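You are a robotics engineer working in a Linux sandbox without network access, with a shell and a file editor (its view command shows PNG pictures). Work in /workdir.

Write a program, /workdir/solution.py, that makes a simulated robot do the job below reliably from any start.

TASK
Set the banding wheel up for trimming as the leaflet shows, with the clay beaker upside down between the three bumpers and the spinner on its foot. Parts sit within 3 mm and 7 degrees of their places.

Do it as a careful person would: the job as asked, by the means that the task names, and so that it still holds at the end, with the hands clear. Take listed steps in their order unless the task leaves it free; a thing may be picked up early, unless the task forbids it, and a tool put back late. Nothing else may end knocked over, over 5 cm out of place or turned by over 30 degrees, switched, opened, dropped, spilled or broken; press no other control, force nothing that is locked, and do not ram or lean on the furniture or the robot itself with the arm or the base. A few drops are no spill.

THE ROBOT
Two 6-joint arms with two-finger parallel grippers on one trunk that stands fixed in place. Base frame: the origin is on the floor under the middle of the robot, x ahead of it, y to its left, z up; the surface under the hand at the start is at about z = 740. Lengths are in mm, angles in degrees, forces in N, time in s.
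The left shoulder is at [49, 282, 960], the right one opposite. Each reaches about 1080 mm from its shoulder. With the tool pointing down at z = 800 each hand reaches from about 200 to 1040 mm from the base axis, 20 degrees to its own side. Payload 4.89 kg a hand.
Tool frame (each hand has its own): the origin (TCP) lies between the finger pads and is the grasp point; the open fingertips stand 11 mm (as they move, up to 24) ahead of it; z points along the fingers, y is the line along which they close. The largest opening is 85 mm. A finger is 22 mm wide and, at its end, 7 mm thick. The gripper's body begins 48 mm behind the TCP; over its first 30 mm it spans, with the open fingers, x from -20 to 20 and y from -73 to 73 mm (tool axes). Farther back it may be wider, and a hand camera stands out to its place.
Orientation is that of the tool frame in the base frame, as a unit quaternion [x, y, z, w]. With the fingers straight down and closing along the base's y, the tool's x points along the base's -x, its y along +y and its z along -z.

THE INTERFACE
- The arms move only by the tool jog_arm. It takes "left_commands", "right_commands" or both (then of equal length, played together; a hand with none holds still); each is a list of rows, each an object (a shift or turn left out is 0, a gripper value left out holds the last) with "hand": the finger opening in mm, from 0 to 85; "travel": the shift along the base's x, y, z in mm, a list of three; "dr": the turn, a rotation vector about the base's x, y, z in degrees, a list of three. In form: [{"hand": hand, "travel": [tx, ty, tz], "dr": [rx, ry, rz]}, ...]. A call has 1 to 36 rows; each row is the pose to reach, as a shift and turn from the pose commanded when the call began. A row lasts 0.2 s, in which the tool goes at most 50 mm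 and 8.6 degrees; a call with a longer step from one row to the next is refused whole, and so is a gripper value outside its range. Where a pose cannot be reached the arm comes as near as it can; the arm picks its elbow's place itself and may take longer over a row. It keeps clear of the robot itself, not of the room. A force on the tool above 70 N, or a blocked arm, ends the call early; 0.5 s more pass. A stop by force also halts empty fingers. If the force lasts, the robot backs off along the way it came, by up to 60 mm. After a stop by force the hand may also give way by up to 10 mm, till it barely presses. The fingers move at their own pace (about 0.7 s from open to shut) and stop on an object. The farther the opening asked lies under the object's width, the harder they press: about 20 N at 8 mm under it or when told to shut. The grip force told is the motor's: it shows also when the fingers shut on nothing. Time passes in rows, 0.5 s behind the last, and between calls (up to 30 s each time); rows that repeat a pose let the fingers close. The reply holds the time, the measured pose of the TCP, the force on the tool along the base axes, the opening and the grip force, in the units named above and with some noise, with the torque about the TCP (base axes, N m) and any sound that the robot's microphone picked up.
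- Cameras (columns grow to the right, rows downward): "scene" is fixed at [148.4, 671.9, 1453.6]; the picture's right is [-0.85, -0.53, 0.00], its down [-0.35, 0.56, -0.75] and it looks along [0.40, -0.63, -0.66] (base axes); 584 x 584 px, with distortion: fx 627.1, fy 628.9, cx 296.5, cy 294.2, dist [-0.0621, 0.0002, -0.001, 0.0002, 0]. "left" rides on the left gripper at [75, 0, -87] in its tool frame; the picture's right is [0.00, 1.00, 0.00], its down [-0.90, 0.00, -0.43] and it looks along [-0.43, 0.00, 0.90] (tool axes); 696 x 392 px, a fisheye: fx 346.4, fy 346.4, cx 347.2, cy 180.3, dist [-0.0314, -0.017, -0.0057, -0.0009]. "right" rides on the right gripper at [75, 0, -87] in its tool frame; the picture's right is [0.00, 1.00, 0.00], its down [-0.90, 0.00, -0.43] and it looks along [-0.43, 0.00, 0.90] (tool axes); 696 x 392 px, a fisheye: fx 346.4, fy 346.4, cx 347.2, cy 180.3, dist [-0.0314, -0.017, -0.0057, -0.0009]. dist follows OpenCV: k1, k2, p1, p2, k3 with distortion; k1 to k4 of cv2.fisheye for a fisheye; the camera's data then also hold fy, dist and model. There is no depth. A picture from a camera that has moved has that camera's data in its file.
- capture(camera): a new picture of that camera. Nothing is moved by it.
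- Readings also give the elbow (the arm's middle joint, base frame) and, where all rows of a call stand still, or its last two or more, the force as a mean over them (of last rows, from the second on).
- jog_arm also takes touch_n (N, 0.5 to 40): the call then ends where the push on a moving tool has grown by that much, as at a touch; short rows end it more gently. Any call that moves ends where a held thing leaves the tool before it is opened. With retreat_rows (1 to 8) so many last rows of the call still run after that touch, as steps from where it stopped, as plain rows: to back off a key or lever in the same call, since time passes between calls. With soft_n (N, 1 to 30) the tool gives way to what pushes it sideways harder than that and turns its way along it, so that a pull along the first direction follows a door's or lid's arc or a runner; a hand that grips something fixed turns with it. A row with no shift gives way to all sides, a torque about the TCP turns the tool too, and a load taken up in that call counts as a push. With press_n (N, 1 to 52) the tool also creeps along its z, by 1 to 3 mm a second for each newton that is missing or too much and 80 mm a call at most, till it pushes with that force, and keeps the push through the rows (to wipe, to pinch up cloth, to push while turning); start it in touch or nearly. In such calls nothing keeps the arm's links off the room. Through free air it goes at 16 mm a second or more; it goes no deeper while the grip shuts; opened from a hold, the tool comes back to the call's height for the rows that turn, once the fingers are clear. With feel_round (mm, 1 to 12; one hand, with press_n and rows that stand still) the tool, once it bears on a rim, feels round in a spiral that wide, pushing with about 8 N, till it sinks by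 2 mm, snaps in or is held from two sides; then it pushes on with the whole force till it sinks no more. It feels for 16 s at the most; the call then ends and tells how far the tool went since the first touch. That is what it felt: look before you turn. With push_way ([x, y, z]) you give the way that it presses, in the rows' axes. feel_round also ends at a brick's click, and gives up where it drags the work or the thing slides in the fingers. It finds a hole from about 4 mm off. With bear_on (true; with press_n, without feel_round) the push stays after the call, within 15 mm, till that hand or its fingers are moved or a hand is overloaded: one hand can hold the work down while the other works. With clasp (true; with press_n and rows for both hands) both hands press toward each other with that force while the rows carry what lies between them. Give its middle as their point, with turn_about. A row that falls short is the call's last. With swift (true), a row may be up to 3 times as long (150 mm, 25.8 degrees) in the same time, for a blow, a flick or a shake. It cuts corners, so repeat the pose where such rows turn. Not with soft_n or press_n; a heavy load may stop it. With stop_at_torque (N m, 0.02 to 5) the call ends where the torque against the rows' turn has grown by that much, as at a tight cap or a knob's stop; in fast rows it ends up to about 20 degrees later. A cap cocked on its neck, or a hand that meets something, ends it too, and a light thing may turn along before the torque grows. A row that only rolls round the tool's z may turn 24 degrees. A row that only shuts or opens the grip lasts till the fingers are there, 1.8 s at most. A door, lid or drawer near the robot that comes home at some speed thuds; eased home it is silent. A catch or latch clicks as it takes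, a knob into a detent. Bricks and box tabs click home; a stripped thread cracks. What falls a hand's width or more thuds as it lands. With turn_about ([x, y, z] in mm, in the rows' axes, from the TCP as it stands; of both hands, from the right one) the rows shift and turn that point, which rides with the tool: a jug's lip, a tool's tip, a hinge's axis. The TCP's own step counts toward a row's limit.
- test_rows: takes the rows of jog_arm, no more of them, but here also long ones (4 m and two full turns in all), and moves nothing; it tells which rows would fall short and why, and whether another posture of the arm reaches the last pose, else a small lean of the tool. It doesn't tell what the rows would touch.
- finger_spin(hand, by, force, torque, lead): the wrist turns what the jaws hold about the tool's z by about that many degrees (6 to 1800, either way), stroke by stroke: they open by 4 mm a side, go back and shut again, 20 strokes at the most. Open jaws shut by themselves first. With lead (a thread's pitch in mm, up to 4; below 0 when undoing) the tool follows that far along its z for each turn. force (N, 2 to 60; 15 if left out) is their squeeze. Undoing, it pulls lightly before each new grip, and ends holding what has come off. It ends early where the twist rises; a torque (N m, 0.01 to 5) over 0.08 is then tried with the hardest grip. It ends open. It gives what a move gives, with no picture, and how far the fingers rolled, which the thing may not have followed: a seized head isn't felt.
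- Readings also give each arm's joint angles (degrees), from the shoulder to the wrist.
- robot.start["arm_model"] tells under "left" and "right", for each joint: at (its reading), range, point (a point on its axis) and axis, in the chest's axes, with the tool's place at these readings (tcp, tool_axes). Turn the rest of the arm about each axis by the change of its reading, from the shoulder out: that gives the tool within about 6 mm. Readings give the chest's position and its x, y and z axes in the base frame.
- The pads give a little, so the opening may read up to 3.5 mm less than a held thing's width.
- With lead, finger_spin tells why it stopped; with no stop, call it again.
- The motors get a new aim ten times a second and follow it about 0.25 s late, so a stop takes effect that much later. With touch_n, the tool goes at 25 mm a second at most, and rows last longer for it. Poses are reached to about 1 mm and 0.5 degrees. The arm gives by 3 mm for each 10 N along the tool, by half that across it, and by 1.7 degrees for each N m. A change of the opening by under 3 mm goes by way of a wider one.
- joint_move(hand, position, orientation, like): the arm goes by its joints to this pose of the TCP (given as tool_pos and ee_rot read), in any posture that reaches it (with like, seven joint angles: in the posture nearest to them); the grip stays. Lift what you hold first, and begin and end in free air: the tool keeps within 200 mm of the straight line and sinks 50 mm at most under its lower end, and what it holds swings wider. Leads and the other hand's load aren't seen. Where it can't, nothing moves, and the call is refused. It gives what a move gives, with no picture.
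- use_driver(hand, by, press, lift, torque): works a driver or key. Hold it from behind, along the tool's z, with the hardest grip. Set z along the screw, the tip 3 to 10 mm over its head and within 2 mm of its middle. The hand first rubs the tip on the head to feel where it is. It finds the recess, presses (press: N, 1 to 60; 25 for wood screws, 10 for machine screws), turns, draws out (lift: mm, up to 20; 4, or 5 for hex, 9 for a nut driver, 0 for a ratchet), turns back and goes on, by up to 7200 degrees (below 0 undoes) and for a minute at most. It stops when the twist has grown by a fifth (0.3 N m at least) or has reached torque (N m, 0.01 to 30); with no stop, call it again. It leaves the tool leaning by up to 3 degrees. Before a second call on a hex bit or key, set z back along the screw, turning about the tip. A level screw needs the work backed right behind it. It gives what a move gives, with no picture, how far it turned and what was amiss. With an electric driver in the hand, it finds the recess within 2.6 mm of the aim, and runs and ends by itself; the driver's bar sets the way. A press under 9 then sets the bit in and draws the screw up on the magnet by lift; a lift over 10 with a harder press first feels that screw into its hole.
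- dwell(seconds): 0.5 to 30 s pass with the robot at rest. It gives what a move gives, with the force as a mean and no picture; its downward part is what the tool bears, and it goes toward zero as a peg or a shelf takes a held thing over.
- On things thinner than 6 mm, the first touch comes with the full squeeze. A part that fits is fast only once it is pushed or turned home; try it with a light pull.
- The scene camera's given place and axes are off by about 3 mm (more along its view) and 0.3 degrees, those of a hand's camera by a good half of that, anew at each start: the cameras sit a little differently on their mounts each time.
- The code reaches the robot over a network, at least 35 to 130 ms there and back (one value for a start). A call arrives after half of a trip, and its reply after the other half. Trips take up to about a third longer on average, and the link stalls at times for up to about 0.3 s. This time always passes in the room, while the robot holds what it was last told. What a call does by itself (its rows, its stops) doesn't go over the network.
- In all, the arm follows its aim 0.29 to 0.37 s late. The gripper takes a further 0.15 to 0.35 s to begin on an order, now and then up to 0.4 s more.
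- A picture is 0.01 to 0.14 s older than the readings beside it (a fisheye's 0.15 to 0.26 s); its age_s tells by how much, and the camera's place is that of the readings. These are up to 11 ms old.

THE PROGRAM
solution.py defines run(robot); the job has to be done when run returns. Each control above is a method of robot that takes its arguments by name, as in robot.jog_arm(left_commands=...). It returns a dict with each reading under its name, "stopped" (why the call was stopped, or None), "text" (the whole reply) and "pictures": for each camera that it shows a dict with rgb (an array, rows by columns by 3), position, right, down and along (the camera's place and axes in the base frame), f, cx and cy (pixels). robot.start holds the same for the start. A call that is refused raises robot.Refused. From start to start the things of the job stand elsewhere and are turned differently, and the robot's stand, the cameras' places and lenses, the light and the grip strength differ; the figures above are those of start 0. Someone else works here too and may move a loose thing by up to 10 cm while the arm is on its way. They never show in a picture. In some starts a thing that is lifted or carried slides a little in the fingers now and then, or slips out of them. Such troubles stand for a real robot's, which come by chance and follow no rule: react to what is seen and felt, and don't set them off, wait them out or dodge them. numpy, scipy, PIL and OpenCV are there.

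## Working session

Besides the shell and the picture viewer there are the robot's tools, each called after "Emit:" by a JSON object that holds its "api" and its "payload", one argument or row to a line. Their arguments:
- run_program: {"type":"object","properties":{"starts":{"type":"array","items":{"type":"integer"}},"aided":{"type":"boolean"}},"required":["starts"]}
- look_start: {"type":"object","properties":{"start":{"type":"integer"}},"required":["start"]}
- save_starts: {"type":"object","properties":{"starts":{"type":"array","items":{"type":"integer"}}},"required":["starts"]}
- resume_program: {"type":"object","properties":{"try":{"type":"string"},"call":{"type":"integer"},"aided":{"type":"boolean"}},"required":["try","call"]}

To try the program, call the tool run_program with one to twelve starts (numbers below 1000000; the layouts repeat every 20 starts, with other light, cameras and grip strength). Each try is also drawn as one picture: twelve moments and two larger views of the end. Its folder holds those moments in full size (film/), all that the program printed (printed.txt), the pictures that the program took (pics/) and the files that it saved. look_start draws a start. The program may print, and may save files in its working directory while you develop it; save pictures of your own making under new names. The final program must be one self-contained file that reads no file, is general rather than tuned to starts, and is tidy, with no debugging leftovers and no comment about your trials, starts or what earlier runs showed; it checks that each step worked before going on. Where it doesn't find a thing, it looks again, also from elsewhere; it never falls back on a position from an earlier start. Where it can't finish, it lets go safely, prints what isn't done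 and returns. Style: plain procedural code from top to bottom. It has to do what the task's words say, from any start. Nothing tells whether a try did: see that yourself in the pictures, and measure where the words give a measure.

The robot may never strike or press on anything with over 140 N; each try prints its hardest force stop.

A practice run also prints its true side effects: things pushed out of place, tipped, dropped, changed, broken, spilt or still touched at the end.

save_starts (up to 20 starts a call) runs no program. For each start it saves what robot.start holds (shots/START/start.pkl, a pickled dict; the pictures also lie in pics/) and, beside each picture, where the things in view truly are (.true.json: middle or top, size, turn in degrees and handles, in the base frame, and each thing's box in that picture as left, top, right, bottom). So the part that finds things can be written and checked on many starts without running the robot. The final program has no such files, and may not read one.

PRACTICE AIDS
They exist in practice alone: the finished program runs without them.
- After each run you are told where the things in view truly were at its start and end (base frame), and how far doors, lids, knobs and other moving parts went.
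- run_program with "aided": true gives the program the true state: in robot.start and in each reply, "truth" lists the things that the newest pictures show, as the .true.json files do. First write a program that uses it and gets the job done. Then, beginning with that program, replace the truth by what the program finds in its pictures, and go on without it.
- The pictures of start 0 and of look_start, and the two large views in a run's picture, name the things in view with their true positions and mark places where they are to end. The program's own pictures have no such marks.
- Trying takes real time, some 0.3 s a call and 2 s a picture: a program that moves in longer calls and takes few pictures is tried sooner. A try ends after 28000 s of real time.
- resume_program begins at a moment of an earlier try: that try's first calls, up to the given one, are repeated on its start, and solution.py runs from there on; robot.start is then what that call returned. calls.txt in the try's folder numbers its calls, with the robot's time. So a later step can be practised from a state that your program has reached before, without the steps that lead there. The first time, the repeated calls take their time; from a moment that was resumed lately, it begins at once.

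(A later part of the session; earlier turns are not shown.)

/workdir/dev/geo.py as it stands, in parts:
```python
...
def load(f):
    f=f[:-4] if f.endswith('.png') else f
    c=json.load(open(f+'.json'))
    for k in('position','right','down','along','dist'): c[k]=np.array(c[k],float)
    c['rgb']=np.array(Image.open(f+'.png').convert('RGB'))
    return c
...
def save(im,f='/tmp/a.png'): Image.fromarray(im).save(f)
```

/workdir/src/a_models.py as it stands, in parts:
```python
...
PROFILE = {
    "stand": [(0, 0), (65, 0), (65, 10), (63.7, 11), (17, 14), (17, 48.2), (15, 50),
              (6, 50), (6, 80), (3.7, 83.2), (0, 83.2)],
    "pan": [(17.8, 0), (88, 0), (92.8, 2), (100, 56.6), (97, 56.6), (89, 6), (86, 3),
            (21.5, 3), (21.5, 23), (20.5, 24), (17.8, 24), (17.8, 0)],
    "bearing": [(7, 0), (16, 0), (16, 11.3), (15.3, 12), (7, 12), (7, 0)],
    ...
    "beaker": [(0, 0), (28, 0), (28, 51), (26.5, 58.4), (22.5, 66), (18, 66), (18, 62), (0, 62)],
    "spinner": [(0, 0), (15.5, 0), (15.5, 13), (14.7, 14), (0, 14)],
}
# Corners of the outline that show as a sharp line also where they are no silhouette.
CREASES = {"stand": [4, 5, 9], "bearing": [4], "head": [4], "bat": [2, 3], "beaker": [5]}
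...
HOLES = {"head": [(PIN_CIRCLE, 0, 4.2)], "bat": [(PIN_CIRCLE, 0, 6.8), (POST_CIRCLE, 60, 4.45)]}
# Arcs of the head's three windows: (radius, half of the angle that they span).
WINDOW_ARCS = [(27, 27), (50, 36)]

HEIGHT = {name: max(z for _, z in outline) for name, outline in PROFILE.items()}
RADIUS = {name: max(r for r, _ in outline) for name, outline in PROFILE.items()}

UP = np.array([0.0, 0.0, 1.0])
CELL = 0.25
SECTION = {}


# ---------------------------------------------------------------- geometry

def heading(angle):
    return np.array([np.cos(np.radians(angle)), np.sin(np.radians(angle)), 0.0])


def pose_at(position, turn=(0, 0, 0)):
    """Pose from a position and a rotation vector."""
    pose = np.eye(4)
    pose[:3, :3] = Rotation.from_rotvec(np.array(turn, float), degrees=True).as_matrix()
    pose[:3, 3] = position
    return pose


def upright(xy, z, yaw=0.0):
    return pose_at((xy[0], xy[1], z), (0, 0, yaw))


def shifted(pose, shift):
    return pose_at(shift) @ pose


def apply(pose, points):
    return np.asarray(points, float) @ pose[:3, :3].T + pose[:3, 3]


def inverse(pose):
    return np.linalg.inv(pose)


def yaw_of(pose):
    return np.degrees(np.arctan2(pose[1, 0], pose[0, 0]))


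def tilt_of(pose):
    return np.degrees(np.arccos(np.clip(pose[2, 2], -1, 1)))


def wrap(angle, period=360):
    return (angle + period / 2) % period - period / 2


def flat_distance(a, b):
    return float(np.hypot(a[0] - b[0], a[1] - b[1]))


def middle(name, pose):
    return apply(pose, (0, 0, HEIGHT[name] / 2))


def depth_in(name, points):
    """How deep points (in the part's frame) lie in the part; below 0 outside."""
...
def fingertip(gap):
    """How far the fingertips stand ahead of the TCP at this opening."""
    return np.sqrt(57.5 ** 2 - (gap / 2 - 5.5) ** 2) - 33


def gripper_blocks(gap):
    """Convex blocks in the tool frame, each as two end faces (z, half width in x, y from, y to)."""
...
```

```bash
cd /workdir; cat > src/b_vision.py <<'E'
# ---------------------------------------------------------------- pictures

def pixels(view, points):
    """Where points given in the camera's frame show in the fisheye picture."""
    off_axis = np.hypot(points[..., 0], points[..., 1]) + 1e-9
    angle = np.arctan2(off_axis, points[..., 2])
    radius = angle * np.polyval(view["lens"], np.minimum(angle, 1.3) ** 2)
    return view["centre"] + view["focal"] * points[..., :2] * (radius / off_axis)[..., None]


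def project(view, points):
    return pixels(view, apply(inverse(view["camera"]), points))


def sample(image, uv):
    """Values of an image at pixel positions of any shape."""
    flat = uv.reshape(-1, 2).astype(np.float32)
    count = len(flat)
    flat = np.pad(flat, ((0, -count % 1024 + 1024), (0, 0))).reshape(-1, 1024, 2)
    values = cv2.remap(image, flat, None, cv2.INTER_LINEAR)
    return values.reshape((-1,) + image.shape[2:])[:count].reshape(uv.shape[:-1] + image.shape[2:])


def make_view(picture, tool, gap, mount, white=None):
    """A picture with its corrected camera and a mask of what the gripper leaves clear.

    Its light is linear and relative to white, the table's colour; without that, it is measured.
    """
    camera = np.eye(4)
    camera[:3] = np.array([picture[key] for key in ("right", "down", "along", "position")]).T
    view = {"camera": camera @ mount, "tool": tool,
            "centre": np.array([picture["cx"], picture["cy"]]),
            "focal": np.array([picture["f"], picture["fy"]]),
            "lens": list(picture["dist"])[::-1] + [1.0]}
    rgb = picture["rgb"].astype(np.float32)
    rows, cols = np.indices(rgb.shape[:2])
    clear = (np.hypot(cols - picture["cx"], rows - picture["cy"]) < 0.985 * picture["f"]).astype(np.uint8)
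    clear[:3], clear[-3:] = 0, 0
    for faces in gripper_blocks(gap):
        corners = np.array([(side * x, y, z) for z, x, a, b in faces for side in (-1, 1) for y in (a, b)])
        uv = project(view, apply(tool, (corners[:, None] + corners).reshape(-1, 3) / 2))
        cv2.fillConvexPoly(clear, cv2.convexHull(np.round(uv).astype(np.int32)), 0)
    view["clear"] = cv2.erode(clear, np.ones((5, 5), np.uint8)).astype(np.float32)
    if white is None:
        uv = project(view, table_grid(TABLE)[40:300:3, 130:-130:3])
        colours = sample(rgb, uv)[sample(view["clear"], uv) > 0.99]
        colours = colours[colours.max(1) < max(250, np.percentile(colours.max(1), 20) + 1)]
        balance = np.median(colours / (colours[:, 1:2] + 1), 0)
        white = (balance * np.median(colours[:, 1])).astype(np.float32)
    view["white"] = white
    view["light"] = cv2.GaussianBlur(((rgb + 4) / (white + 4)) ** 2, (0, 0), 0.7)
    return view


def likeness(light, name):
    """How well (0 to 1) these colours suit the thing."""
    red, green, blue = np.moveaxis(np.log(light + 1e-4) / 2, -1, 0)
    misfit = 0
    tints = (red - green, blue - green, (red + green + blue) / 3)
    for tint, (low, high), slack in zip(tints, COLOUR[name], (0.04, 0.06, 0.2)):
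        misfit = misfit + ((tint - np.clip(tint, low, high)) / slack) ** 2
    return np.exp(-misfit)


# ---------------------------------------------------------------- edges of a part

def arc(radius, z, angles, centre=(0, 0)):
    """Points of a level circle with their tangents."""
    cos, sin = np.cos(angles), np.sin(angles)
    return np.stack([centre[0] + radius * cos, centre[1] + radius * sin, np.full_like(cos, z),
                     -sin, cos, np.zeros_like(cos)], -1)


def circle(count):
    return np.linspace(0, 2 * np.pi, count, endpoint=False)


def edge_lines(name, eye, spacing):
    """Points and tangents of the edges that face an eye, all in the part's frame."""
    outline = np.array(PROFILE[name], float)
    steps = np.diff(outline, axis=0)
    normals = steps[:, ::-1] * (1, -1)
    eye_radius, eye_angle = np.hypot(eye[0], eye[1]) + 1e-9, np.arctan2(eye[1], eye[0])
    lines = []
    for i, (r, z) in enumerate(outline[:-1]):
        before, after, crease = normals[i - 1], normals[i], i in CREASES.get(name, [])
        if r > 0 and (crease or before[0] * after[1] > before[1] * after[0]):
            angles = circle(int(np.clip(6.3 * r / spacing, 16, 120)))
            sight = np.stack([eye_radius * np.cos(angles) - r, np.full_like(angles, eye[2] - z)], -1)
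            facing = (sight @ before > 0).astype(int) + (sight @ after > 0)
            lines.append(arc(r, z, eye_angle + angles[(facing == 1) | ((facing == 2) & crease)]))
        cosine = (r - after[1] * (eye[2] - z) / after[0]) / eye_radius if after[0] > 0 else 1
        if abs(cosine) < 1:
            length = np.hypot(*steps[i]) * np.sqrt(1 - cosine ** 2) * eye_radius / np.linalg.norm(eye)
            count = max(1, int(length / spacing))
            along = outline[i] + steps[i] * ((np.arange(count) + 0.5) / count)[:, None]
            for side in (-1, 1):
                out = heading(np.degrees(eye_angle + side * np.arccos(cosine)))
                tangent = (steps[i, 0] * out + steps[i, 1] * UP) / np.hypot(*steps[i])
                lines.append(np.hstack([along[:, :1] * out + along[:, 1:] * UP, np.tile(tangent, (count, 1))]))
    for third in THIRDS:
        for distance, angle, radius in HOLES.get(name, []):
            lines.append(arc(radius, HEIGHT[name], circle(20), distance * heading(angle + third)))
        for radius, half in WINDOWS.get(name, []):
            lines.append(arc(radius, HEIGHT[name], np.radians(third + 60 + np.linspace(-half, half, 14))))
    return np.vstack(lines)


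def unhidden(points, eye, pose, others):
    """Which points (in the frame of the part at pose, as is the eye) none of the other parts hides."""
    sight = (eye - points) / np.linalg.norm(eye - points, axis=1, keepdims=True)
    rays = points[:, None] + sight[:, None] * np.arange(1.0, 110.0, 1.5)[:, None]
    keep = np.ones(len(points), bool)
    for other, other_pose in others:
        keep &= depth_in(other, apply(inverse(other_pose) @ pose, rays)).max(1) < 0.4
    return keep


def visible_edges(view, name, pose, others=()):
    eye = apply(inverse(pose), view["camera"][:3, 3])
    lines = edge_lines(name, eye, 2 * np.linalg.norm(eye) / view["focal"][0])
    return lines[unhidden(lines[:, :3], eye, pose, [(name, pose), *others])]


def in_picture(view, pose, lines):
    """Pixels and normals of edge points, for one pose or a stack of them."""
    uv = project(view, apply(pose, lines[:, :3]))
    along = project(view, apply(pose, lines[:, :3] + 0.1 * lines[:, 3:])) - uv
    return uv, along[..., ::-1] * (1, -1) / (np.linalg.norm(along, axis=-1, keepdims=True) + 1e-9)


def contrast(view, uv, normals):
    """The step in light across these pixels: as it is, and measured against the brightness there."""
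    a, b = sample(view["light"], uv + 0.8 * normals), sample(view["light"], uv - 0.8 * normals)
    step = np.linalg.norm(a - b, axis=-1)
    return step, step / (2 * ((a + b).mean(-1) / 2 + 0.02) ** 0.75)


def nearest_edges(view, uv, normals, reach):
    """Offsets along the normals to the best edge within reach pixels, and how far to trust each."""
    offsets = np.arange(-reach - 1, reach + 1.01, 0.5)
    line = uv[:, None] + normals[:, None] * offsets[:, None]
    step, strength = contrast(view, line, normals[:, None])
    peak = (step[:, 1:-1] >= step[:, :-2]) & (step[:, 1:-1] > step[:, 2:])
    merit = peak * (strength / (strength + 0.15) * np.exp(-0.5 * (offsets / reach) ** 2))[:, 1:-1]
    rows, best = np.arange(len(uv)), merit.argmax(1) + 1
    low, top, high = step[rows, best - 1], step[rows, best], step[rows, best + 1]
    offset = offsets[best] + 0.25 * np.clip((high - low) / (2 * top - low - high + 1e-9), -1, 1)
    trust = np.clip((strength[rows, best] - 0.025) / 0.06, 0, 1) * peak.any(1)
    return offset, trust * (sample(view["clear"], line[rows, best]) > 0.99)


def fit_edges(views, name, poses, spread, others=(), reaches=(4, 3, 2, 1.5, 1.5)):
    """Find the numbers x for which the part's edges lie on those of the pictures.

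    poses(x, view) gives the poses of the part and of the camera; spread is how far each
    number may be expected to lie from 0.  Returns x and the share of edges that are met.
    """
    spread = np.array(spread, float)
    x = np.zeros(len(spread))
    for reach in reaches:
        slopes, misses, trusts = [], [], []
        for view in views:
            pose, camera = poses(x, view)
            lines = visible_edges(dict(view, camera=camera), name, pose, others)
            uv, normals = in_picture(dict(view, camera=camera), pose, lines)
            keep = sample(view["clear"], uv) > 0.99
            if keep.sum() < 6:
                continue
            points, uv, normals = lines[keep, :3], uv[keep], normals[keep]
            offset, trust = nearest_edges(view, uv, normals, reach)
            columns = []
            for nudge in 0.01 * np.eye(len(x)):
                pose, camera = poses(x + nudge, view)
                columns.append(((pixels(view, apply(inverse(camera) @ pose, points)) - uv) * normals).sum(1) / 0.01)
            slopes.append(np.stack(columns, 1))
            misses.append(offset)
            trusts.append(trust)
        if not slopes:
            return x, 0.0
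        slope, miss, trust = np.vstack(slopes), np.concatenate(misses), np.concatenate(trusts)
        change = np.zeros(len(x))
        for scale in (reach / 2, reach / 3, reach / 3):
            weight = trust / (1 + ((miss - slope @ change) / scale) ** 2)
            change = np.linalg.solve(slope.T @ (slope * weight[:, None]) + np.diag(spread ** -2),
                                     slope.T @ (weight * miss) - x / spread ** 2)
        x = x + change
    return x, float((trust * (np.abs(miss - slope @ change) < 0.9)).sum() / (len(miss) + 4))


def fit_pose(views, name, pose, spread, others=(), axes=np.eye(3), reaches=(4, 3, 2, 1.5, 1.5)):
    """Refine a pose; spread tells how free it is to shift along and to turn about each axis.

    Returns the pose and how well (0 to 1) edges and colour bear it out.
    """
    free = np.array(spread) > 0
    pivot = middle(name, pose)

    def poses(x, view):
        twist = np.zeros(6)
        twist[free] = x
        return pose_at(pivot + axes @ twist[:3], axes @ twist[3:]) @ shifted(pose, -pivot), view["camera"]

    x, share = fit_edges(views, name, poses, np.array(spread)[free], others, reaches)
    fitted = poses(x, views[0])[0]
    return fitted, share * float(colour_match(views, name, fitted[None], others)[0])


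def colour_match(views, name, poses, others=()):
    """For each of a stack of near poses, the share of the part's body that has its colour."""
    body = np.vstack([arc(r, z, circle(12))[:, :3] for r, z in BODY[name]])
    pose = poses[len(poses) // 2]
    total, count = 0, 1.0
    for view in views:
        points = body[unhidden(body, apply(inverse(pose), view["camera"][:3, 3]), pose, others)]
        uv = project(view, apply(poses, points))
        clear = sample(view["clear"], uv)
        total = total + (clear * likeness(sample(view["light"], uv), name)).sum(1)
        count = count + clear.sum(1)
    return total / count


def best_of(views, name, poses, others=()):
    """Of a stack of near poses, the one whose edges and colour stand out most, and by how much."""
    total, count = 0, 8.0
    for view in views:
        lines = visible_edges(view, name, poses[len(poses) // 2], others)
        uv, normals = in_picture(view, poses, lines[::1 + len(lines) // 200])
        clear = sample(view["clear"], uv)
        strength = contrast(view, uv, normals)[1]
        total = total + (clear * strength / (strength + 0.15)).sum(1)
        count = count + clear.sum(1)
    scores = total / count * colour_match(views, name, poses, others)
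    return poses[scores.argmax()], float(scores.max())


def slid(pose, reach, step, axes=np.eye(3)[:2]):
    """A stack of the pose shifted over a square grid."""
    offsets = step * np.arange(-round(reach / step), round(reach / step) + 1)
    poses = np.tile(pose, (len(offsets) ** 2, 1, 1))
    poses[:, :3, 3] += np.stack(np.meshgrid(offsets, offsets), -1).reshape(-1, 2) @ axes
    return poses


def spun(pose, angles):
    """A stack of the pose turned about its own axis."""
    return np.array([pose @ pose_at((0, 0, 0), (0, 0, angle)) for angle in angles])
E
python3 - <<'E'
s=open('/workdir/src/a_models.py').read()
a=s.index("# Arcs of the head's"); b=s.index('HEIGHT = {')
s=s[:a]+'''# Arcs of the head's three windows: (radius, half of the angle that they span).
WINDOWS = {"head": [(27, 27), (50, 36)]}
THIRDS = (0, 120, 240)
# Rings (radius, height) on which a part shows its own colour.
BODY = {"stand": [(35, 13), (55, 11)], "pan": [(40, 3), (70, 3)], "bearing": [(11.5, 12)], "head": [(56, 32)],
        "pin": [(2.5, 13), (2.5, 20)], "bat": [(30, 10), (53, 10)], "post": [(3.5, 16), (1, 28), (1, 38)],
        "bumper": [(10, 15)], "beaker": [(12, 62), (20, 50)], "spinner": [(9, 13)]}
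# Colours against the table's, as ranges of log(red / green), log(blue / green) and log(brightness).
COLOUR = {"stand": [(-0.6, -0.14), (0.12, 0.6), (-1.8, 0.0)],
          "pan": [(-0.5, -0.12), (-0.2, 0.06), (-1.8, -0.2)],
          "bearing": [(-0.1, 0.06), (-0.05, 0.2), (-1.4, 0.6)],
          "head": [(-0.14, 0.02), (0.02, 0.22), (-1.0, 0.6)],
          "pin": [(0.08, 0.45), (-1.2, -0.33), (-1.7, 0.2)],
          "bat": [(0.12, 0.4), (-0.3, -0.04), (-1.4, -0.2)],
          "post": [(-0.12, 0.08), (-0.08, 0.25), (-3.0, -0.95)],
          "bumper": [(0.4, 1.4), (-0.3, 0.1), (-1.8, 0.0)],
          "beaker": [(-0.04, 0.04), (-0.04, 0.12), (-0.9, 0.5)],
          "spinner": [(0.03, 0.35), (-1.4, -0.3), (-1.0, 0.3)],
          "wood": [(0.09, 0.35), (-0.4, -0.1), (-1.3, 0.1)],
          "table": [(-0.03, 0.04), (-0.06, 0.04), (-0.6, 0.6)]}

'''+s[b:]
s=s.replace('''    "spinner": [(0, 0), (15.5, 0), (15.5, 13), (14.7, 14), (0, 14)],
''','''    "spinner": [(0, 0), (15.5, 0), (15.5, 13), (14.7, 14), (0, 14)],
    "board": [(0, 0), (25, 0), (25, 15), (0, 15)],
''')
s=s.replace('''UP = np.array([0.0, 0.0, 1.0])
''','''TABLE = 740.0
UP = np.array([0.0, 0.0, 1.0])
''')
s=s.replace('''    return np.asarray(points, float) @ pose[:3, :3].T + pose[:3, 3]
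''','''    """Points carried by a pose, or by each of a stack of poses."""
    shift = pose[:3, 3] if pose.ndim == 2 else pose[:, None, :3, 3]
    return np.asarray(points, float) @ np.swapaxes(pose[..., :3, :3], -1, -2) + shift
''')
open('/workdir/src/a_models.py','w').write(s)
E
cat > src/c_finding.py <<'E'
# ---------------------------------------------------------------- finding the parts

COUNT = {"stand": 1, "pan": 1, "head": 1, "bat": 1, "beaker": 1, "spinner": 1, "bumper": 3,
         "bearing": 1, "pin": 3, "post": 3}
SLENDER = ("pin", "post")
SQUAT = ("bearing", "bumper", "spinner")
# The ring (radius, height) by which a part is known from above.
RIM = {"stand": (65, 10), "pan": (99, 56.6), "bearing": (16, 12), "head": (75, 32), "bat": (78, 10),
       "bumper": (14, 15), "beaker": (22.5, 66), "spinner": (15.5, 14)}
PEG = 9
BOARD_TOP = TABLE + HEIGHT["board"]
BAT_REST = TABLE + 18
MAP_CELL = 2.0
MAP_X, MAP_Y = np.arange(180, 1100, MAP_CELL), np.arange(-760, 760, MAP_CELL)


def table_grid(z):
    return np.stack(np.broadcast_arrays(MAP_X[:, None], MAP_Y, float(z)), -1)


def on_map(image, points):
    """Values of a map of the table under these points."""
    row = np.clip(np.round((points[..., 0] - MAP_X[0]) / MAP_CELL), 0, len(MAP_X) - 1).astype(int)
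    col = np.clip(np.round((points[..., 1] - MAP_Y[0]) / MAP_CELL), 0, len(MAP_Y) - 1).astype(int)
    return image[row, col]


def laid_flat(view, z):
    """The picture laid on the level plane at z: (window of the map, light, how well each cell is seen)."""
    eye = view["camera"][:3, 3]
    reach = 1.2 * (eye[2] - z)
    window = np.ix_(np.abs(MAP_X - eye[0]) < reach, np.abs(MAP_Y - eye[1]) < reach)
    points = table_grid(z)[window]
    uv = project(view, points)
    steepness = (eye[2] - z) / np.linalg.norm(points - eye, axis=-1)
    weight = (sample(view["clear"], uv) > 0.99) * np.clip((steepness - 0.64) / 0.25, 0, 1)
    return window, sample(view["light"], uv), weight.astype(np.float32)


def edge_field(light):
    """Strength (0 to 1) and doubled direction of the edges in a picture, as complex numbers."""
    tone = light ** 0.3
    field = ((cv2.Sobel(tone, cv2.CV_32F, 1, 0) + 1j * cv2.Sobel(tone, cv2.CV_32F, 0, 1)) ** 2).sum(-1)
    return field / (np.abs(field) + 0.12)


def ring_kernel(inner, outer):
    """A soft ring on the map that sums to 1, and the doubled direction from its middle."""
    cells = np.arange(-int(outer / MAP_CELL) - 1, int(outer / MAP_CELL) + 2)
    offset = cells + 1j * cells[:, None]
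    radius = MAP_CELL * np.abs(offset)
    ring = np.clip(1 - np.abs(radius - np.clip(radius, inner, outer)) / MAP_CELL, 0, 1)
    return ring / ring.sum(), np.exp(2j * np.angle(offset))


def spread_over(image, kernel):
    return cv2.filter2D(image.astype(np.float32), -1, kernel.astype(np.float32), borderType=cv2.BORDER_CONSTANT)


def hint_map(views, name, z):
    """How much each place looks like the part in all pictures, with its rim or its body at height z."""
    colour, shape, weights = np.zeros((3, len(MAP_X), len(MAP_Y)), np.float32)
    for view in views:
        window, light, weight = laid_flat(view, z)
        like = likeness(light, name) * weight
        if name in SLENDER:
            core, around = ring_kernel(0, 3)[0], ring_kernel(14, 18)[0]
            shape[window] += weight - spread_over(like, around)
            weights[window] += spread_over(weight, core)
        else:
            radius = RIM[name][0]
            core, (rim, direction) = ring_kernel(0.6 * radius, 0.8 * radius)[0], ring_kernel(radius, radius)
            field = edge_field(light) * weight
            shape[window] += spread_over(field.real, rim * direction.real) + spread_over(field.imag, rim * direction.imag)
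            weights[window] += spread_over(weight, rim)
        colour[window] += spread_over(like, core)
    weights += 0.2
    return colour / weights * (0.1 + shape / weights)


def resting_poses(name, level, upset):
    """The ways in which a part may rest on a surface, with its middle over the origin."""
    if not upset:
        return [upright((0, 0), level)]
    tilts = {"bearing": (25, 50), "pin": (90, 180)}.get(name, (90,))
    poses = []
    for tilt in tilts:
        for angle in np.arange(0, 360 if tilt < 180 else 1, 22.5):
            pose = pose_at((0, 0, 0), tilt * heading(angle))
            poses.append(shifted(pose, (0, 0, level - lowest(name, pose)) - middle(name, pose) * (1, 1, 0)))
    return poses


def lowest(name, pose):
    """Height of a part's lowest point."""
    outline = np.array(PROFILE[name])
    return pose[2, 3] + (outline[:, 1] * pose[2, 2] - outline[:, 0] * np.hypot(pose[0, 2], pose[1, 2])).min()


def board_round(name, pose):
    """The piece of the parts board that hides the peg of a part standing in it."""
    sunk = name in SLENDER and tilt_of(pose) < 10 and abs(pose[2, 3] + PEG - BOARD_TOP) < 2
    return [("board", upright(pose[:3, 3], TABLE))] if sunk else []


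def settle(views, name, pose, reach, others=()):
    """Fit a part that rests near this pose."""
    others = [*others, *board_round(name, pose)]
    pose = best_of(views, name, slid(pose, reach, max(1.0, reach / 8)), others)[0]
    if name in HOLES:
        pose = best_of(views, name, spun(pose, np.arange(-60, 60, 1.5)), others)[0]
    lean = 0 if tilt_of(pose) < 1 or abs(tilt_of(pose) - 90) < 1 or tilt_of(pose) > 179 else 8
    spin = 8 if name in HOLES or 1 < tilt_of(pose) < 179 else 0
    return fit_pose(views, name, pose, (3, 3, lean / 8, lean, lean, spin), others)


def locate(views, name, place, levels, others=()):
    """The pose in which the part best explains the pictures near this place, and how well it does."""
    views = sorted(views, key=lambda view: np.linalg.norm(view["camera"][:3, 3] - place))
    views = [view for view in views if sample(view["clear"], project(view, slid(pose_at(place), 1, 1)[:, :3, 3] +
                                                                     0)).mean() > 0 or RADIUS[name] > 50][:4]
    best = (None, 0.0)
    for upset in (False, True) if name in SLENDER + SQUAT else (False,):
        tried = []
        for level in levels:
            sunk = PEG if name in SLENDER and level == BOARD_TOP and not upset else 0
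            for pose in resting_poses(name, level - sunk, upset) if views else []:
                pose = shifted(pose, place * (1, 1, 0))
                tried.append(best_of(views, name, slid(pose, 8 if upset else 6, 2), [*others, *board_round(name, pose)]))
        for pose, _ in sorted(tried, key=lambda entry: -entry[1])[:3]:
            pose, score = settle(views, name, pose, 2, others)
            if score > best[1] + 0.06 * upset * (best[0] is not None and tilt_of(best[0]) < 1):
                best = (pose, score)
    return best


def usual_levels(name):
    if name == "bat":
        return [BAT_REST, TABLE]
    return [TABLE, BOARD_TOP] if name in SLENDER + SQUAT else [TABLE]


def find_parts(views, name, wanted, levels, taken=(), allowed=True):
    """Up to so many poses of this kind of part, the best first, away from those that are taken."""
    rises = (7, 18) if name in SLENDER else (RIM[name][1],)
    heights = sorted({level + rise for level in levels for rise in rises})
    maps = np.array([hint_map(views, name, z) for z in heights])
    hints = maps.max(0) * allowed
    grid = table_grid(0)
    for other, pose in taken:
        hints[np.linalg.norm(grid - middle(other, pose) * (1, 1, 0), axis=-1) < RADIUS[other] + 4] = 0
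    found = []
    for _ in range(wanted + 3):
        cell = np.unravel_index(hints.argmax(), hints.shape)
        if hints[cell] < 0.02 or sum(score > 0.6 for _, score in found) >= wanted:
            break
        place = grid[cell] + heights[maps[:, cell[0], cell[1]].argmax()] * UP
        hints[np.linalg.norm((grid - place)[..., :2], axis=-1) < max(18, RADIUS[name])] = 0
        pose, score = locate(views, name, place, levels)
        if score > 0.0 and all(flat_distance(middle(name, pose), middle(name, p)) > 11 for p, _ in found):
            found.append((pose, score))
    return sorted(found, key=lambda entry: -entry[1])
E
cat > dev/data.py <<'E'
import sys, json, glob, os, time, pickle, numpy as np, cv2
from PIL import Image
from scipy.spatial.transform import Rotation
np.set_printoptions(suppress=True,linewidth=200,precision=2)
def module(files=None):
    g={}
    for f in sorted(glob.glob('/workdir/src/*.py')): exec(compile(open(f).read(),f,'exec'),g)
    return g
G=module()
globals().update({k:v for k,v in G.items() if not k.startswith('__')})
NAMES={'wheel stand':'stand','splash pan':'pan','thrust bearing':'bearing','banding wheel head':'head','wheel bat':'bat','bat pin':'pin','centring post':'post','rubber bumper':'bumper','clay beaker':'beaker','trimming spinner':'spinner'}
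def loadpic(f):
    c=json.load(open(f[:-4]+'.json')); c['rgb']=np.array(Image.open(f).convert('RGB')); return c
def toolpose(p,q):
    T=np.eye(4); T[:3,:3]=Rotation.from_quat(q).as_matrix(); T[:3,3]=p; return T
def entries(run):
    log=json.load(open(run+'/log.json'))
    fs=[f for f in sorted(glob.glob(run+'/pics/*.png'),key=lambda f:int(os.path.basename(f).split('_')[0])) if not os.path.basename(f).startswith('000') and 'scene' not in f]
    for e,f in zip(log,fs): e['file']=f
    return log
def view_of(e,mount=None,white=None):
    pic=loadpic(e['file'])
    if mount is None: mount=np.array(e['mount']) if 'mount' in e else np.eye(4)
    if white is None and e.get('white') is not None: white=np.array(e['white'],np.float32)
    v=make_view(pic,toolpose(e['pos'],e['quat']),e['gap'],mount,white); v['e']=e; v['rgb']=pic['rgb']
    return v
def tpose(t):
    n=NAMES[t['name']]; c=np.array(t['centre'],float)
    if t['tilt']<10: return upright(c,round(c[2]-HEIGHT[n]/2+0.01) if abs(c[2]-HEIGHT[n]/2-740)>1 else 740,t['yaw']+90)
    return None
def draw(view,things,s=1,others=(),img=None,col=(255,0,255)):
    im=cv2.resize(view['rgb'].astype(np.uint8),None,fx=s,fy=s,interpolation=cv2.INTER_CUBIC) if img is None else img
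    for n,p in things:
        uv,_=in_picture(view,p,visible_edges(view,n,p,others))
        for u in uv[sample(view['clear'],uv)>0.99]:
            x,y=np.round((u+0.5)*s-0.5).astype(int)
            if 0<=y<im.shape[0]-1 and 0<=x<im.shape[1]-1: im[y:y+1+(s>2),x:x+1+(s>2)]=col
    return im
def crop(view,im,P,half,s):
    u=(project(view,np.array(P,float))+0.5)*s; h=int(half*s)
    im=np.pad(im,((h,h),(h,h),(0,0))); x,y=np.clip(u.astype(int),0,[im.shape[1]-2*h,im.shape[0]-2*h])
    return im[y:y+2*h,x:x+2*h][::-1,::-1]
def tile(ims,cols,f='/tmp/a.png'):
    h=max(i.shape[0] for i in ims)+2; w=max(i.shape[1] for i in ims)+2
    W=np.zeros((h*((len(ims)+cols-1)//cols),w*cols,3),np.uint8)
    for k,i in enumerate(ims): W[k//cols*h:k//cols*h+i.shape[0],k%cols*w:k%cols*w+i.shape[1]]=i
    Image.fromarray(W).save(f)
RUNS=sorted(glob.glob('/workdir/runs/009_*')+glob.glob('/workdir/runs/010_*'))
E
cat > dev/find.py <<'E'
from data import *
cv2.setNumThreads(1)
cal=pickle.load(open('cal.pkl','rb'))
k=int(sys.argv[1]); names=sys.argv[2:] or list(COUNT)
for r in RUNS[k::2]:
    L=[e for e in entries(r) if e['tag']=='survey']; V=[view_of(e,cal[r,e['hand']][0]) for e in L]
    T={}
    for e in L:
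        for t in e['truth']:
            if t['name'] in NAMES: T[NAMES[t['name']],tuple(t['centre'])]=t
    t0=time.time(); s=''; taken=[]
    for n in names:
        F=find_parts(V,n,COUNT[n],usual_levels(n),taken)
        s+=' '+n[:4]+':'
        for i,(p,sc) in enumerate(F):
            d,t=min([(np.linalg.norm(middle(n,p)-c),t) for (m,c),t in T.items() if m==n],key=lambda x:x[0])
            ok=d<3.5 and abs(tilt_of(p)-t['tilt'])<12 and (n not in HOLES or abs(wrap(yaw_of(p)-t['yaw']-90,120))<2)
            s+=('%d'%(sc*100))+('' if ok else '(d%d t%d/%d)'%(d,tilt_of(p),t['tilt']) if d<20 else 'x')+','
            if i<COUNT[n]: taken.append((n,p))
        if len(F)<COUNT[n]: s+='MISSING'
    print(r[-7:],'%ds'%(time.time()-t0),s,flush=True)
E
cd dev; export OMP_NUM_THREADS=1; (python3 find.py 0 > /tmp/f0.txt 2>&1 & python3 find.py 1 > /tmp/f1.txt 2>&1; wait); cat /tmp/f0.txt /tmp/f1.txt
```

```text
_start2 16s  stan:66, pan:47,5x,4x,3x, head:68, bat:80, beak:51(d5 t0/0),33x,25x,21x, spin:61, bump:68,64,55,11x, bear:49,38x,33x,29x, pin:56,50,43(d2 t180/0),22x,9x,9x, post:41,29,28,21x,21x,19x,
_start7 14s  stan:65, pan:72, head:81, bat:82, beak:75, spin:77, bump:87,81,67, bear:60x,52x,40x,27x, pin:90,88,81, post:87,85,78,25x,22x,
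_start0 13s  stan:74, pan:57,4x,2x,2x, head:87, bat:83, beak:65, spin:85, bump:92,90,88, bear:76, pin:72,59,58,11x,5x, post:79,73,71,
start15 13s  stan:55,4x,3x,3x, pan:57,5x,4x,3x, head:77, bat:81, beak:44(d4 t0/0),31x,24x,9x, spin:66, bump:68,62,60, bear:69, pin:52,50,49,33x,21x,14x, post:54,49,48,22x,15x,14x,
start17 15s  stan:55,3x,2x,2x, pan:55,5x,5x,3x, head:58,23x,18x,12x, bat:55,10x,7x,2x, beak:44,20x,18x,17x, spin:66, bump:76,66,63, bear:54,48x,33x,19x, pin:55,53,13x,12x,8x, post:50,49,32,21x,17x,15x,
start19 14s  stan:73, pan:67, head:70, bat:82, beak:68, spin:37,19x,10x, bump:84,80,77, bear:58,45x,32x,11x, pin:81,80,78, post:84,71,53,48x,33x,32x,
_start6 12s  stan:74, pan:56,4x,3x,2x, head:59,21x,16x,6x, bat:72, beak:67, spin:76, bump:89,87,84, bear:79, pin:66,63,62,23x, post:82,77,75,
_start5 11s  stan:70, pan:70, head:80, bat:83, beak:51(d4 t0/0),20x,12x,10x, spin:79, bump:91,90,90, bear:72, pin:78,76,75, post:85,70,69,
_start8 15s  stan:64, pan:66, head:81, bat:80, beak:60, spin:67, bump:88,84,83, bear:55,48x,40x,25x, pin:83,60,59,15x,8x,3x, post:70,65,62,22x,
start14 13s  stan:81, pan:68, head:83, bat:89, beak:76, spin:69, bump:90,84,75, bear:77, pin:81,72,64,37x,11x, post:87,82,76,
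start16 13s  stan:31,14,4x,1x, pan:69, head:82, bat:85, beak:61, spin:79, bump:87,86,76, bear:60, pin:87,82,69, post:84,79,41x,23x,18x,10x,
start18 12s  stan:76, pan:59,5x,3x,3x, head:65, bat:84, beak:68, spin:63, bump:88,78,73, bear:74, pin:86,71,70, post:85,74,57,31x,18x,17x,
_start3 13s  stan:72, pan:68, head:83, bat:89, beak:64, spin:76, bump:92,88,86, bear:54,39x,39x,34x, pin:92,89,65x, post:89,87,82,33x,
_start9 15s  stan:67, pan:73, head:71, bat:76, beak:66, spin:55,6x, bump:83,67,56,15x, bear:60, pin:72,54,50,10x,10x,9x, post:72,66,52,37x,20x,14x,
```

```bash
cd /workdir/dev; cat > t.py <<'E'
from data import *
cal=pickle.load(open('cal.pkl','rb'))
ims=[]
for st,n in ((7,'bearing'),(17,'pin'),(16,'post'),(3,'pin'),(2,'post'),(2,'beaker')):
    r=[x for x in RUNS if x.endswith('start%d'%st)][0]
    L=[e for e in entries(r) if e['tag']=='survey']; V=[view_of(e,cal[r,e['hand']][0]) for e in L]
    T={tuple(t['centre']):t for e in L for t in e['truth'] if NAMES.get(t['name'])==n}
    F=find_parts(V,n,COUNT[n],usual_levels(n))
    print(st,n,[(c,t['tilt']) for c,t in T.items()],[(middle(n,p).round(),round(tilt_of(p)),round(s,2)) for p,s in F])
    def bad(c): 
        d=[(np.linalg.norm(middle(n,p)-c),s) for p,s in F]; d=min(d); return 1 if d[0]>3.5 else 0.9-d[1]
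    c=np.array(max(T,key=bad))
    V.sort(key=lambda v:np.linalg.norm(v['camera'][:3,3]-c))
    for v in V[:4]: ims.append(crop(v,draw(v,[(n,p) for p,s in F],3),c,40,3))
tile(ims,8)
E
python3 t.py
```

```text
7 bearing [((805.0, -157.0, 756.0), 49)] [(array([869.,  14., 771.]), 46, 0.53), (array([ 876., -233.,  756.]), 50, 0.4), (array([604., 169., 757.]), 49, 0.4), (array([ 572., -483.,  761.]), 0, 0.29)]
17 pin [((715.0, -101.0, 758.0), 0), ((712.0, -136.0, 758.0), 0), ((709.0, -171.0, 758.0), 0)] [(array([ 711., -138.,  758.]), 0, 0.56), (array([ 715., -104.,  758.]), 0, 0.54), (array([597., 403., 746.]), 90, 0.4), (array([587., 412., 752.]), 0, 0.32), (array([ 880., -108.,  758.]), 0, 0.14), (array([847., -35., 752.]), 0, 0.08)]
16 post [((747.0, -289.0, 761.0), 0), ((753.0, -366.0, 761.0), 0), ((927.0, -230.0, 761.0), 0)] [(array([ 748., -289.,  762.]), 0, 0.84), (array([ 754., -366.,  762.]), 0, 0.79), (array([ 522., -366.,  747.]), 90, 0.24), (array([506., 269., 762.]), 0, 0.22), (array([ 246., -289.,  762.]), 90, 0.19), (array([ 586., -352.,  762.]), 0, 0.13)]
3 pin [((726.0, -99.0, 752.0), 0), ((770.0, -228.0, 758.0), 0), ((769.0, -263.0, 758.0), 0)] [(array([ 770., -263.,  758.]), 0, 0.92), (array([ 771., -228.,  758.]), 0, 0.9), (array([962.,   6., 746.]), 90, 0.66)]
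2 post [((770.0, -295.0, 761.0), 0), ((667.0, 144.0, 761.0), 0), ((770.0, -134.0, 761.0), 0)] [(array([667., 144., 762.]), 0, 0.42), (array([ 772., -133.,  762.]), 0, 0.3), (array([ 558., -398.,  762.]), 0, 0.29), (array([ 769., -295.,  762.]), 0, 0.28), (array([ 430., -213.,  762.]), 90, 0.21), (array([ 412., -197.,  762.]), 0, 0.15)]
2 beaker [((475.0, 405.0, 773.0), 0)] [(array([471., 401., 773.]), 0, 0.51), (array([832., 287., 773.]), 0, 0.34), (array([838., -83., 773.]), 0, 0.26), (array([914.,   9., 773.]), 0, 0.22)]
```

View /tmp/a.png

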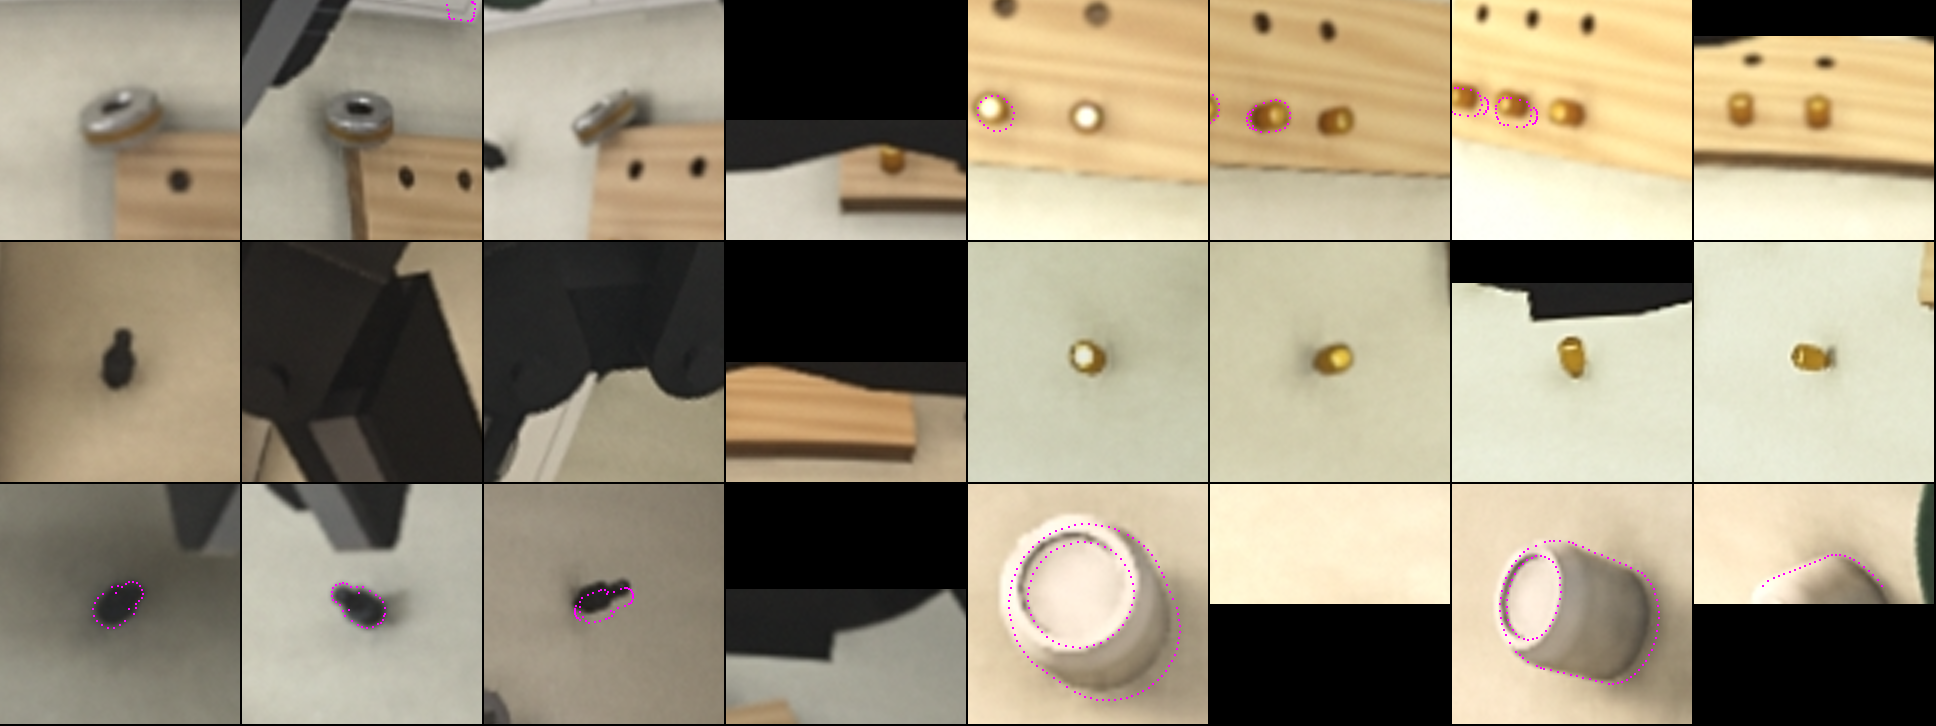

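```bash
cd /workdir/dev; cat > t.py <<'E'
from data import *
cal=pickle.load(open('cal.pkl','rb'))
mount,objs,pp=pickle.load(open('bundle.pkl','rb'))
for st in (2,17,14):
    r=[x for x in RUNS if x.endswith('start%d'%st)][0]
    for e in entries(r):
        if e['tag'] not in('survey','calib'): continue
        p=loadpic(e['file']); T=toolpose(e['pos'],e['quat'])
        m=mount[r,e['hand']]; v=view_of(e,pose_at(m[:3],m[3:]))
        res=[]
        for t in e['truth']:
            n=NAMES.get(t['name'])
            if n in('stand','bat','pan','bumper','spinner'):
                P=tpose(t); c=apply(inverse(v['camera']),middle(n,P))
                if c[2]>0.8*np.linalg.norm(c) and sample(v['clear'],project(v,middle(n,P)[None]))[0]>0.9:
                    q,s=settle([v],n,P,8); res.append((q-P)[:2,3].round(1).tolist())
        print(st,e['hand'][0],e['tag'],apply(inverse(T),np.array(p['position']))-(75,0,-87),p.get('age_s'),res[:4])
E
python3 t.py; head -c 700 ../runs/009_start2/pics/001_right.json; sed -n 1,12p ../runs/009_start2/calls.txt
```

```text
2 r survey [ 0.17  0.1  -0.09] 0.256 [[-0.3, -0.1]]
2 r survey [ 0.48  0.78 -0.02] 0.247 [[-0.7, 0.7]]
2 r survey [ 0.35  0.48 -0.27] 0.227 [[0.2, 0.0]]
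2 r survey [ 0.32  0.48 -0.17] 0.251 [[0.3, -0.9], [-0.3, 0.2]]
2 r calib [-0.01  0.52 -0.14] 0.232 [[0.6, -0.4]]
2 r calib [ 0.1   0.52 -0.53] 0.246 [[0.2, -0.1], [0.2, 0.1]]
2 r calib [-0.32  0.15 -0.31] 0.256 [[0.3, -0.1]]
2 r calib [ 0.61 -0.25 -0.16] 0.235 [[-0.0, -0.0]]
2 l survey [-0.02 -0.3  -0.87] 0.197 [[0.1, -1.6], [0.2, -0.5]]
2 l survey [ 0.33 -0.3  -0.81] 0.221 [[-0.5, -0.5], [-0.7, -0.3], [-1.2, -0.3], [-1.7, -0.2]]
2 l survey [ 0.02 -0.22 -0.98] 0.202 [[-0.1, -0.3], [-0.4, 0.0], [-0.6, 0.3]]
2 l survey [-0.17 -0.22 -1.03] 0.202 [[-0.3, -0.6], [-0.2, -0.3]]
2 l calib [ 0.23 -0.19 -1.22] 0.218 [[-0.2, -1.3]]
2 l calib [-0.33  0.05 -0.92] 0.208 [[0.4, -0.2], [-0.0, 0.0]]
2 l calib [ 0.34 -0.51 -0.93] 0.195 [[0.4, -1.1]]
2 l calib [-0.11  0.41 -1.14] 0.208 [[1.0, -0.5]]
17 r survey [ 0.23  0.28 -0.29] 0.194 [[-0.8, 0.1]]
17 r survey [ 0.09  0.18 -0.45] 0.202 [[-0.8, 0.0]]
17 r survey [ 0.25  0.47 -0.3 ] 0.2 [[-0.6, 0.1]]
17 r survey [-0.24  0.38 -0.44] 0.208 [[-0.2, 0.1]]
17 r calib [ 0.17  0.7  -0.05] 0.179 [[0.1, 0.6]]
17 r calib [-0.16  0.4  -0.35] 0.197 [[-0.3, 0.3]]
17 r calib [-0.47 -0.2  -0.74] 0.207 [[0.4, 0.3]]
17 r calib [ 0.22  0.21 -0.37] 0.176 [[-0.0, 0.5]]
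17 l survey [ 0.14  0.09 -0.96] 0.24 [[-0.6, -0.5], [0.1, -0.6]]
17 l survey [ 0.3  -0.42 -0.88] 0.221 [[-0.9, -0.7], [-0.3, -0.2], [-0.5, -0.6], [-0.3, -0.5]]
17 l survey [-0.03 -0.42 -0.71] 0.229 [[-0.6, -0.3], [-0.5, 0.4], [-0.6, 0.6]]
17 l survey [ 0.22 -0.3  -0.92] 0.227 [[-0.8, 0.3]]
17 l calib [ 0.28 -0.29 -0.75] 0.221 [[0.1, 0.4]]
17 l calib [-0.07  0.1  -0.68] 0.239 [[-0.2, 0.1]]
17 l calib [ 0.25  0.16 -0.78] 0.236 [[-0.1, -0.2]]
17 l calib [-0.29  0.11 -0.79] 0.228 [[0.5, -0.1]]
14 r survey [-0.26 -0.1  -0.75] 0.193 [[-0.4, 0.5]]
14 r survey [-0.35  0.01 -0.38] 0.174 [[-0.5, 0.8]]
14 r survey [-0.32 -0.1  -0.47] 0.189 []
14 r survey [-0.14 -0.11 -0.41] 0.17 [[-1.8, -0.3]]
14 r calib [-0.42  0.11 -0.18] 0.164 [[-0.4, 0.1]]
14 r calib [-0.08 -0.12 -0.17] 0.179 [[-1.1, 0.1]]
14 r calib [-0.49 -0.28 -0.53] 0.189 [[-0.4, -0.2]]
14 r calib [-0.15  0.47 -0.32] 0.189 [[-0.3, 0.1]]
14 l survey [ 0.44 -0.3  -0.96] 0.185 [[-1.0, -0.1], [-0.4, 0.2], [-0.8, 0.1], [-0.6, -0.4]]
14 l survey [ 0.58  0.2  -0.71] 0.189 [[-1.4, 0.6], [-0.9, 0.2], [-0.5, 0.5], [-0.9, 0.4]]
14 l survey [ 0.19 -0.11 -0.83] 0.194 [[-1.5, -0.4], [-0.6, -0.1], [-0.3, 0.3], [-1.3, 0.5]]
14 l survey [ 0.56 -0.2  -0.94] 0.208 [[-1.6, -0.0], [-1.6, -1.3], [0.4, 0.5]]
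14 l calib [ 0.63 -0.19 -0.61] 0.19 [[-0.9, -0.0]]
14 l calib [ 0.09 -0.13 -0.75] 0.205 [[-0.8, -0.0]]
14 l calib [ 0.05  0.23 -0.98] 0.201 [[-1.1, 0.2]]
14 l calib [-0.05 -0.57 -1.08] 0.202 [[-0.9, -0.4]]
1 2.7 s jog_arm
2 4.7 s jog_arm
3 4.7 s capture
4 7.2 s jog_arm
5 7.2 s capture
6 9.7 s jog_arm
7 9.7 s capture
8 12.2 s jog_arm
9 12.2 s capture
10 14.7 s jog_arm
11 14.7 s capture
12 17.2 s jog_armhead: cannot open '../runs/009_start2/pics/001_right.json' for reading: No such file or directory
```

```bash
cd /workdir/dev; cat > t.py <<'E'
from data import *
mount,objs,pp=pickle.load(open('bundle.pkl','rb'))
ims=[]
for st,k in ((14,0),(7,4)):
    r=[x for x in RUNS if x.endswith('start%d'%st)][0]
    e=[e for e in entries(r) if e['tag']=='survey'][k+1]; m=mount[r,e['hand']]; v=view_of(e,pose_at(m[:3],m[3:]))
    s=4; im=draw(v,[],s); g=e['gap']; tip=fingertip(g); print(g,tip)
    for sy in(-1,1):
        y=g/2
        for a,b in (((11,y,tip),(11,y+7.5,tip)),((11,y,tip),(-11,y,tip)),((-11,y,tip),(-11,y,tip-37)),((11,y+7.5,tip),(11,y+14,tip-38)),((11,y,tip),(11,y,tip-37))):
            for u in project(v,apply(v['tool'],np.linspace(a,b,12)*(1,sy,1))):
                x,yy=np.round((u+.5)*s-.5).astype(int); im[yy:yy+2,x:x+2]=(255,0,255)
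    im[(cv2.resize(cv2.morphologyEx(v['clear'],cv2.MORPH_GRADIENT,np.ones((2,2))),None,fx=s,fy=s)>0.7)]=(0,200,0)
    ims.append(im[200*s:,70*s:348*s][::-1,::-1]) if st==14 else ims.append(im[200*s:,348*s:560*s][::-1,::-1])
tile(ims,2)
E
python3 t.py
```

```text
85.4 10.845296212934862
85.1 10.972121850099526
```

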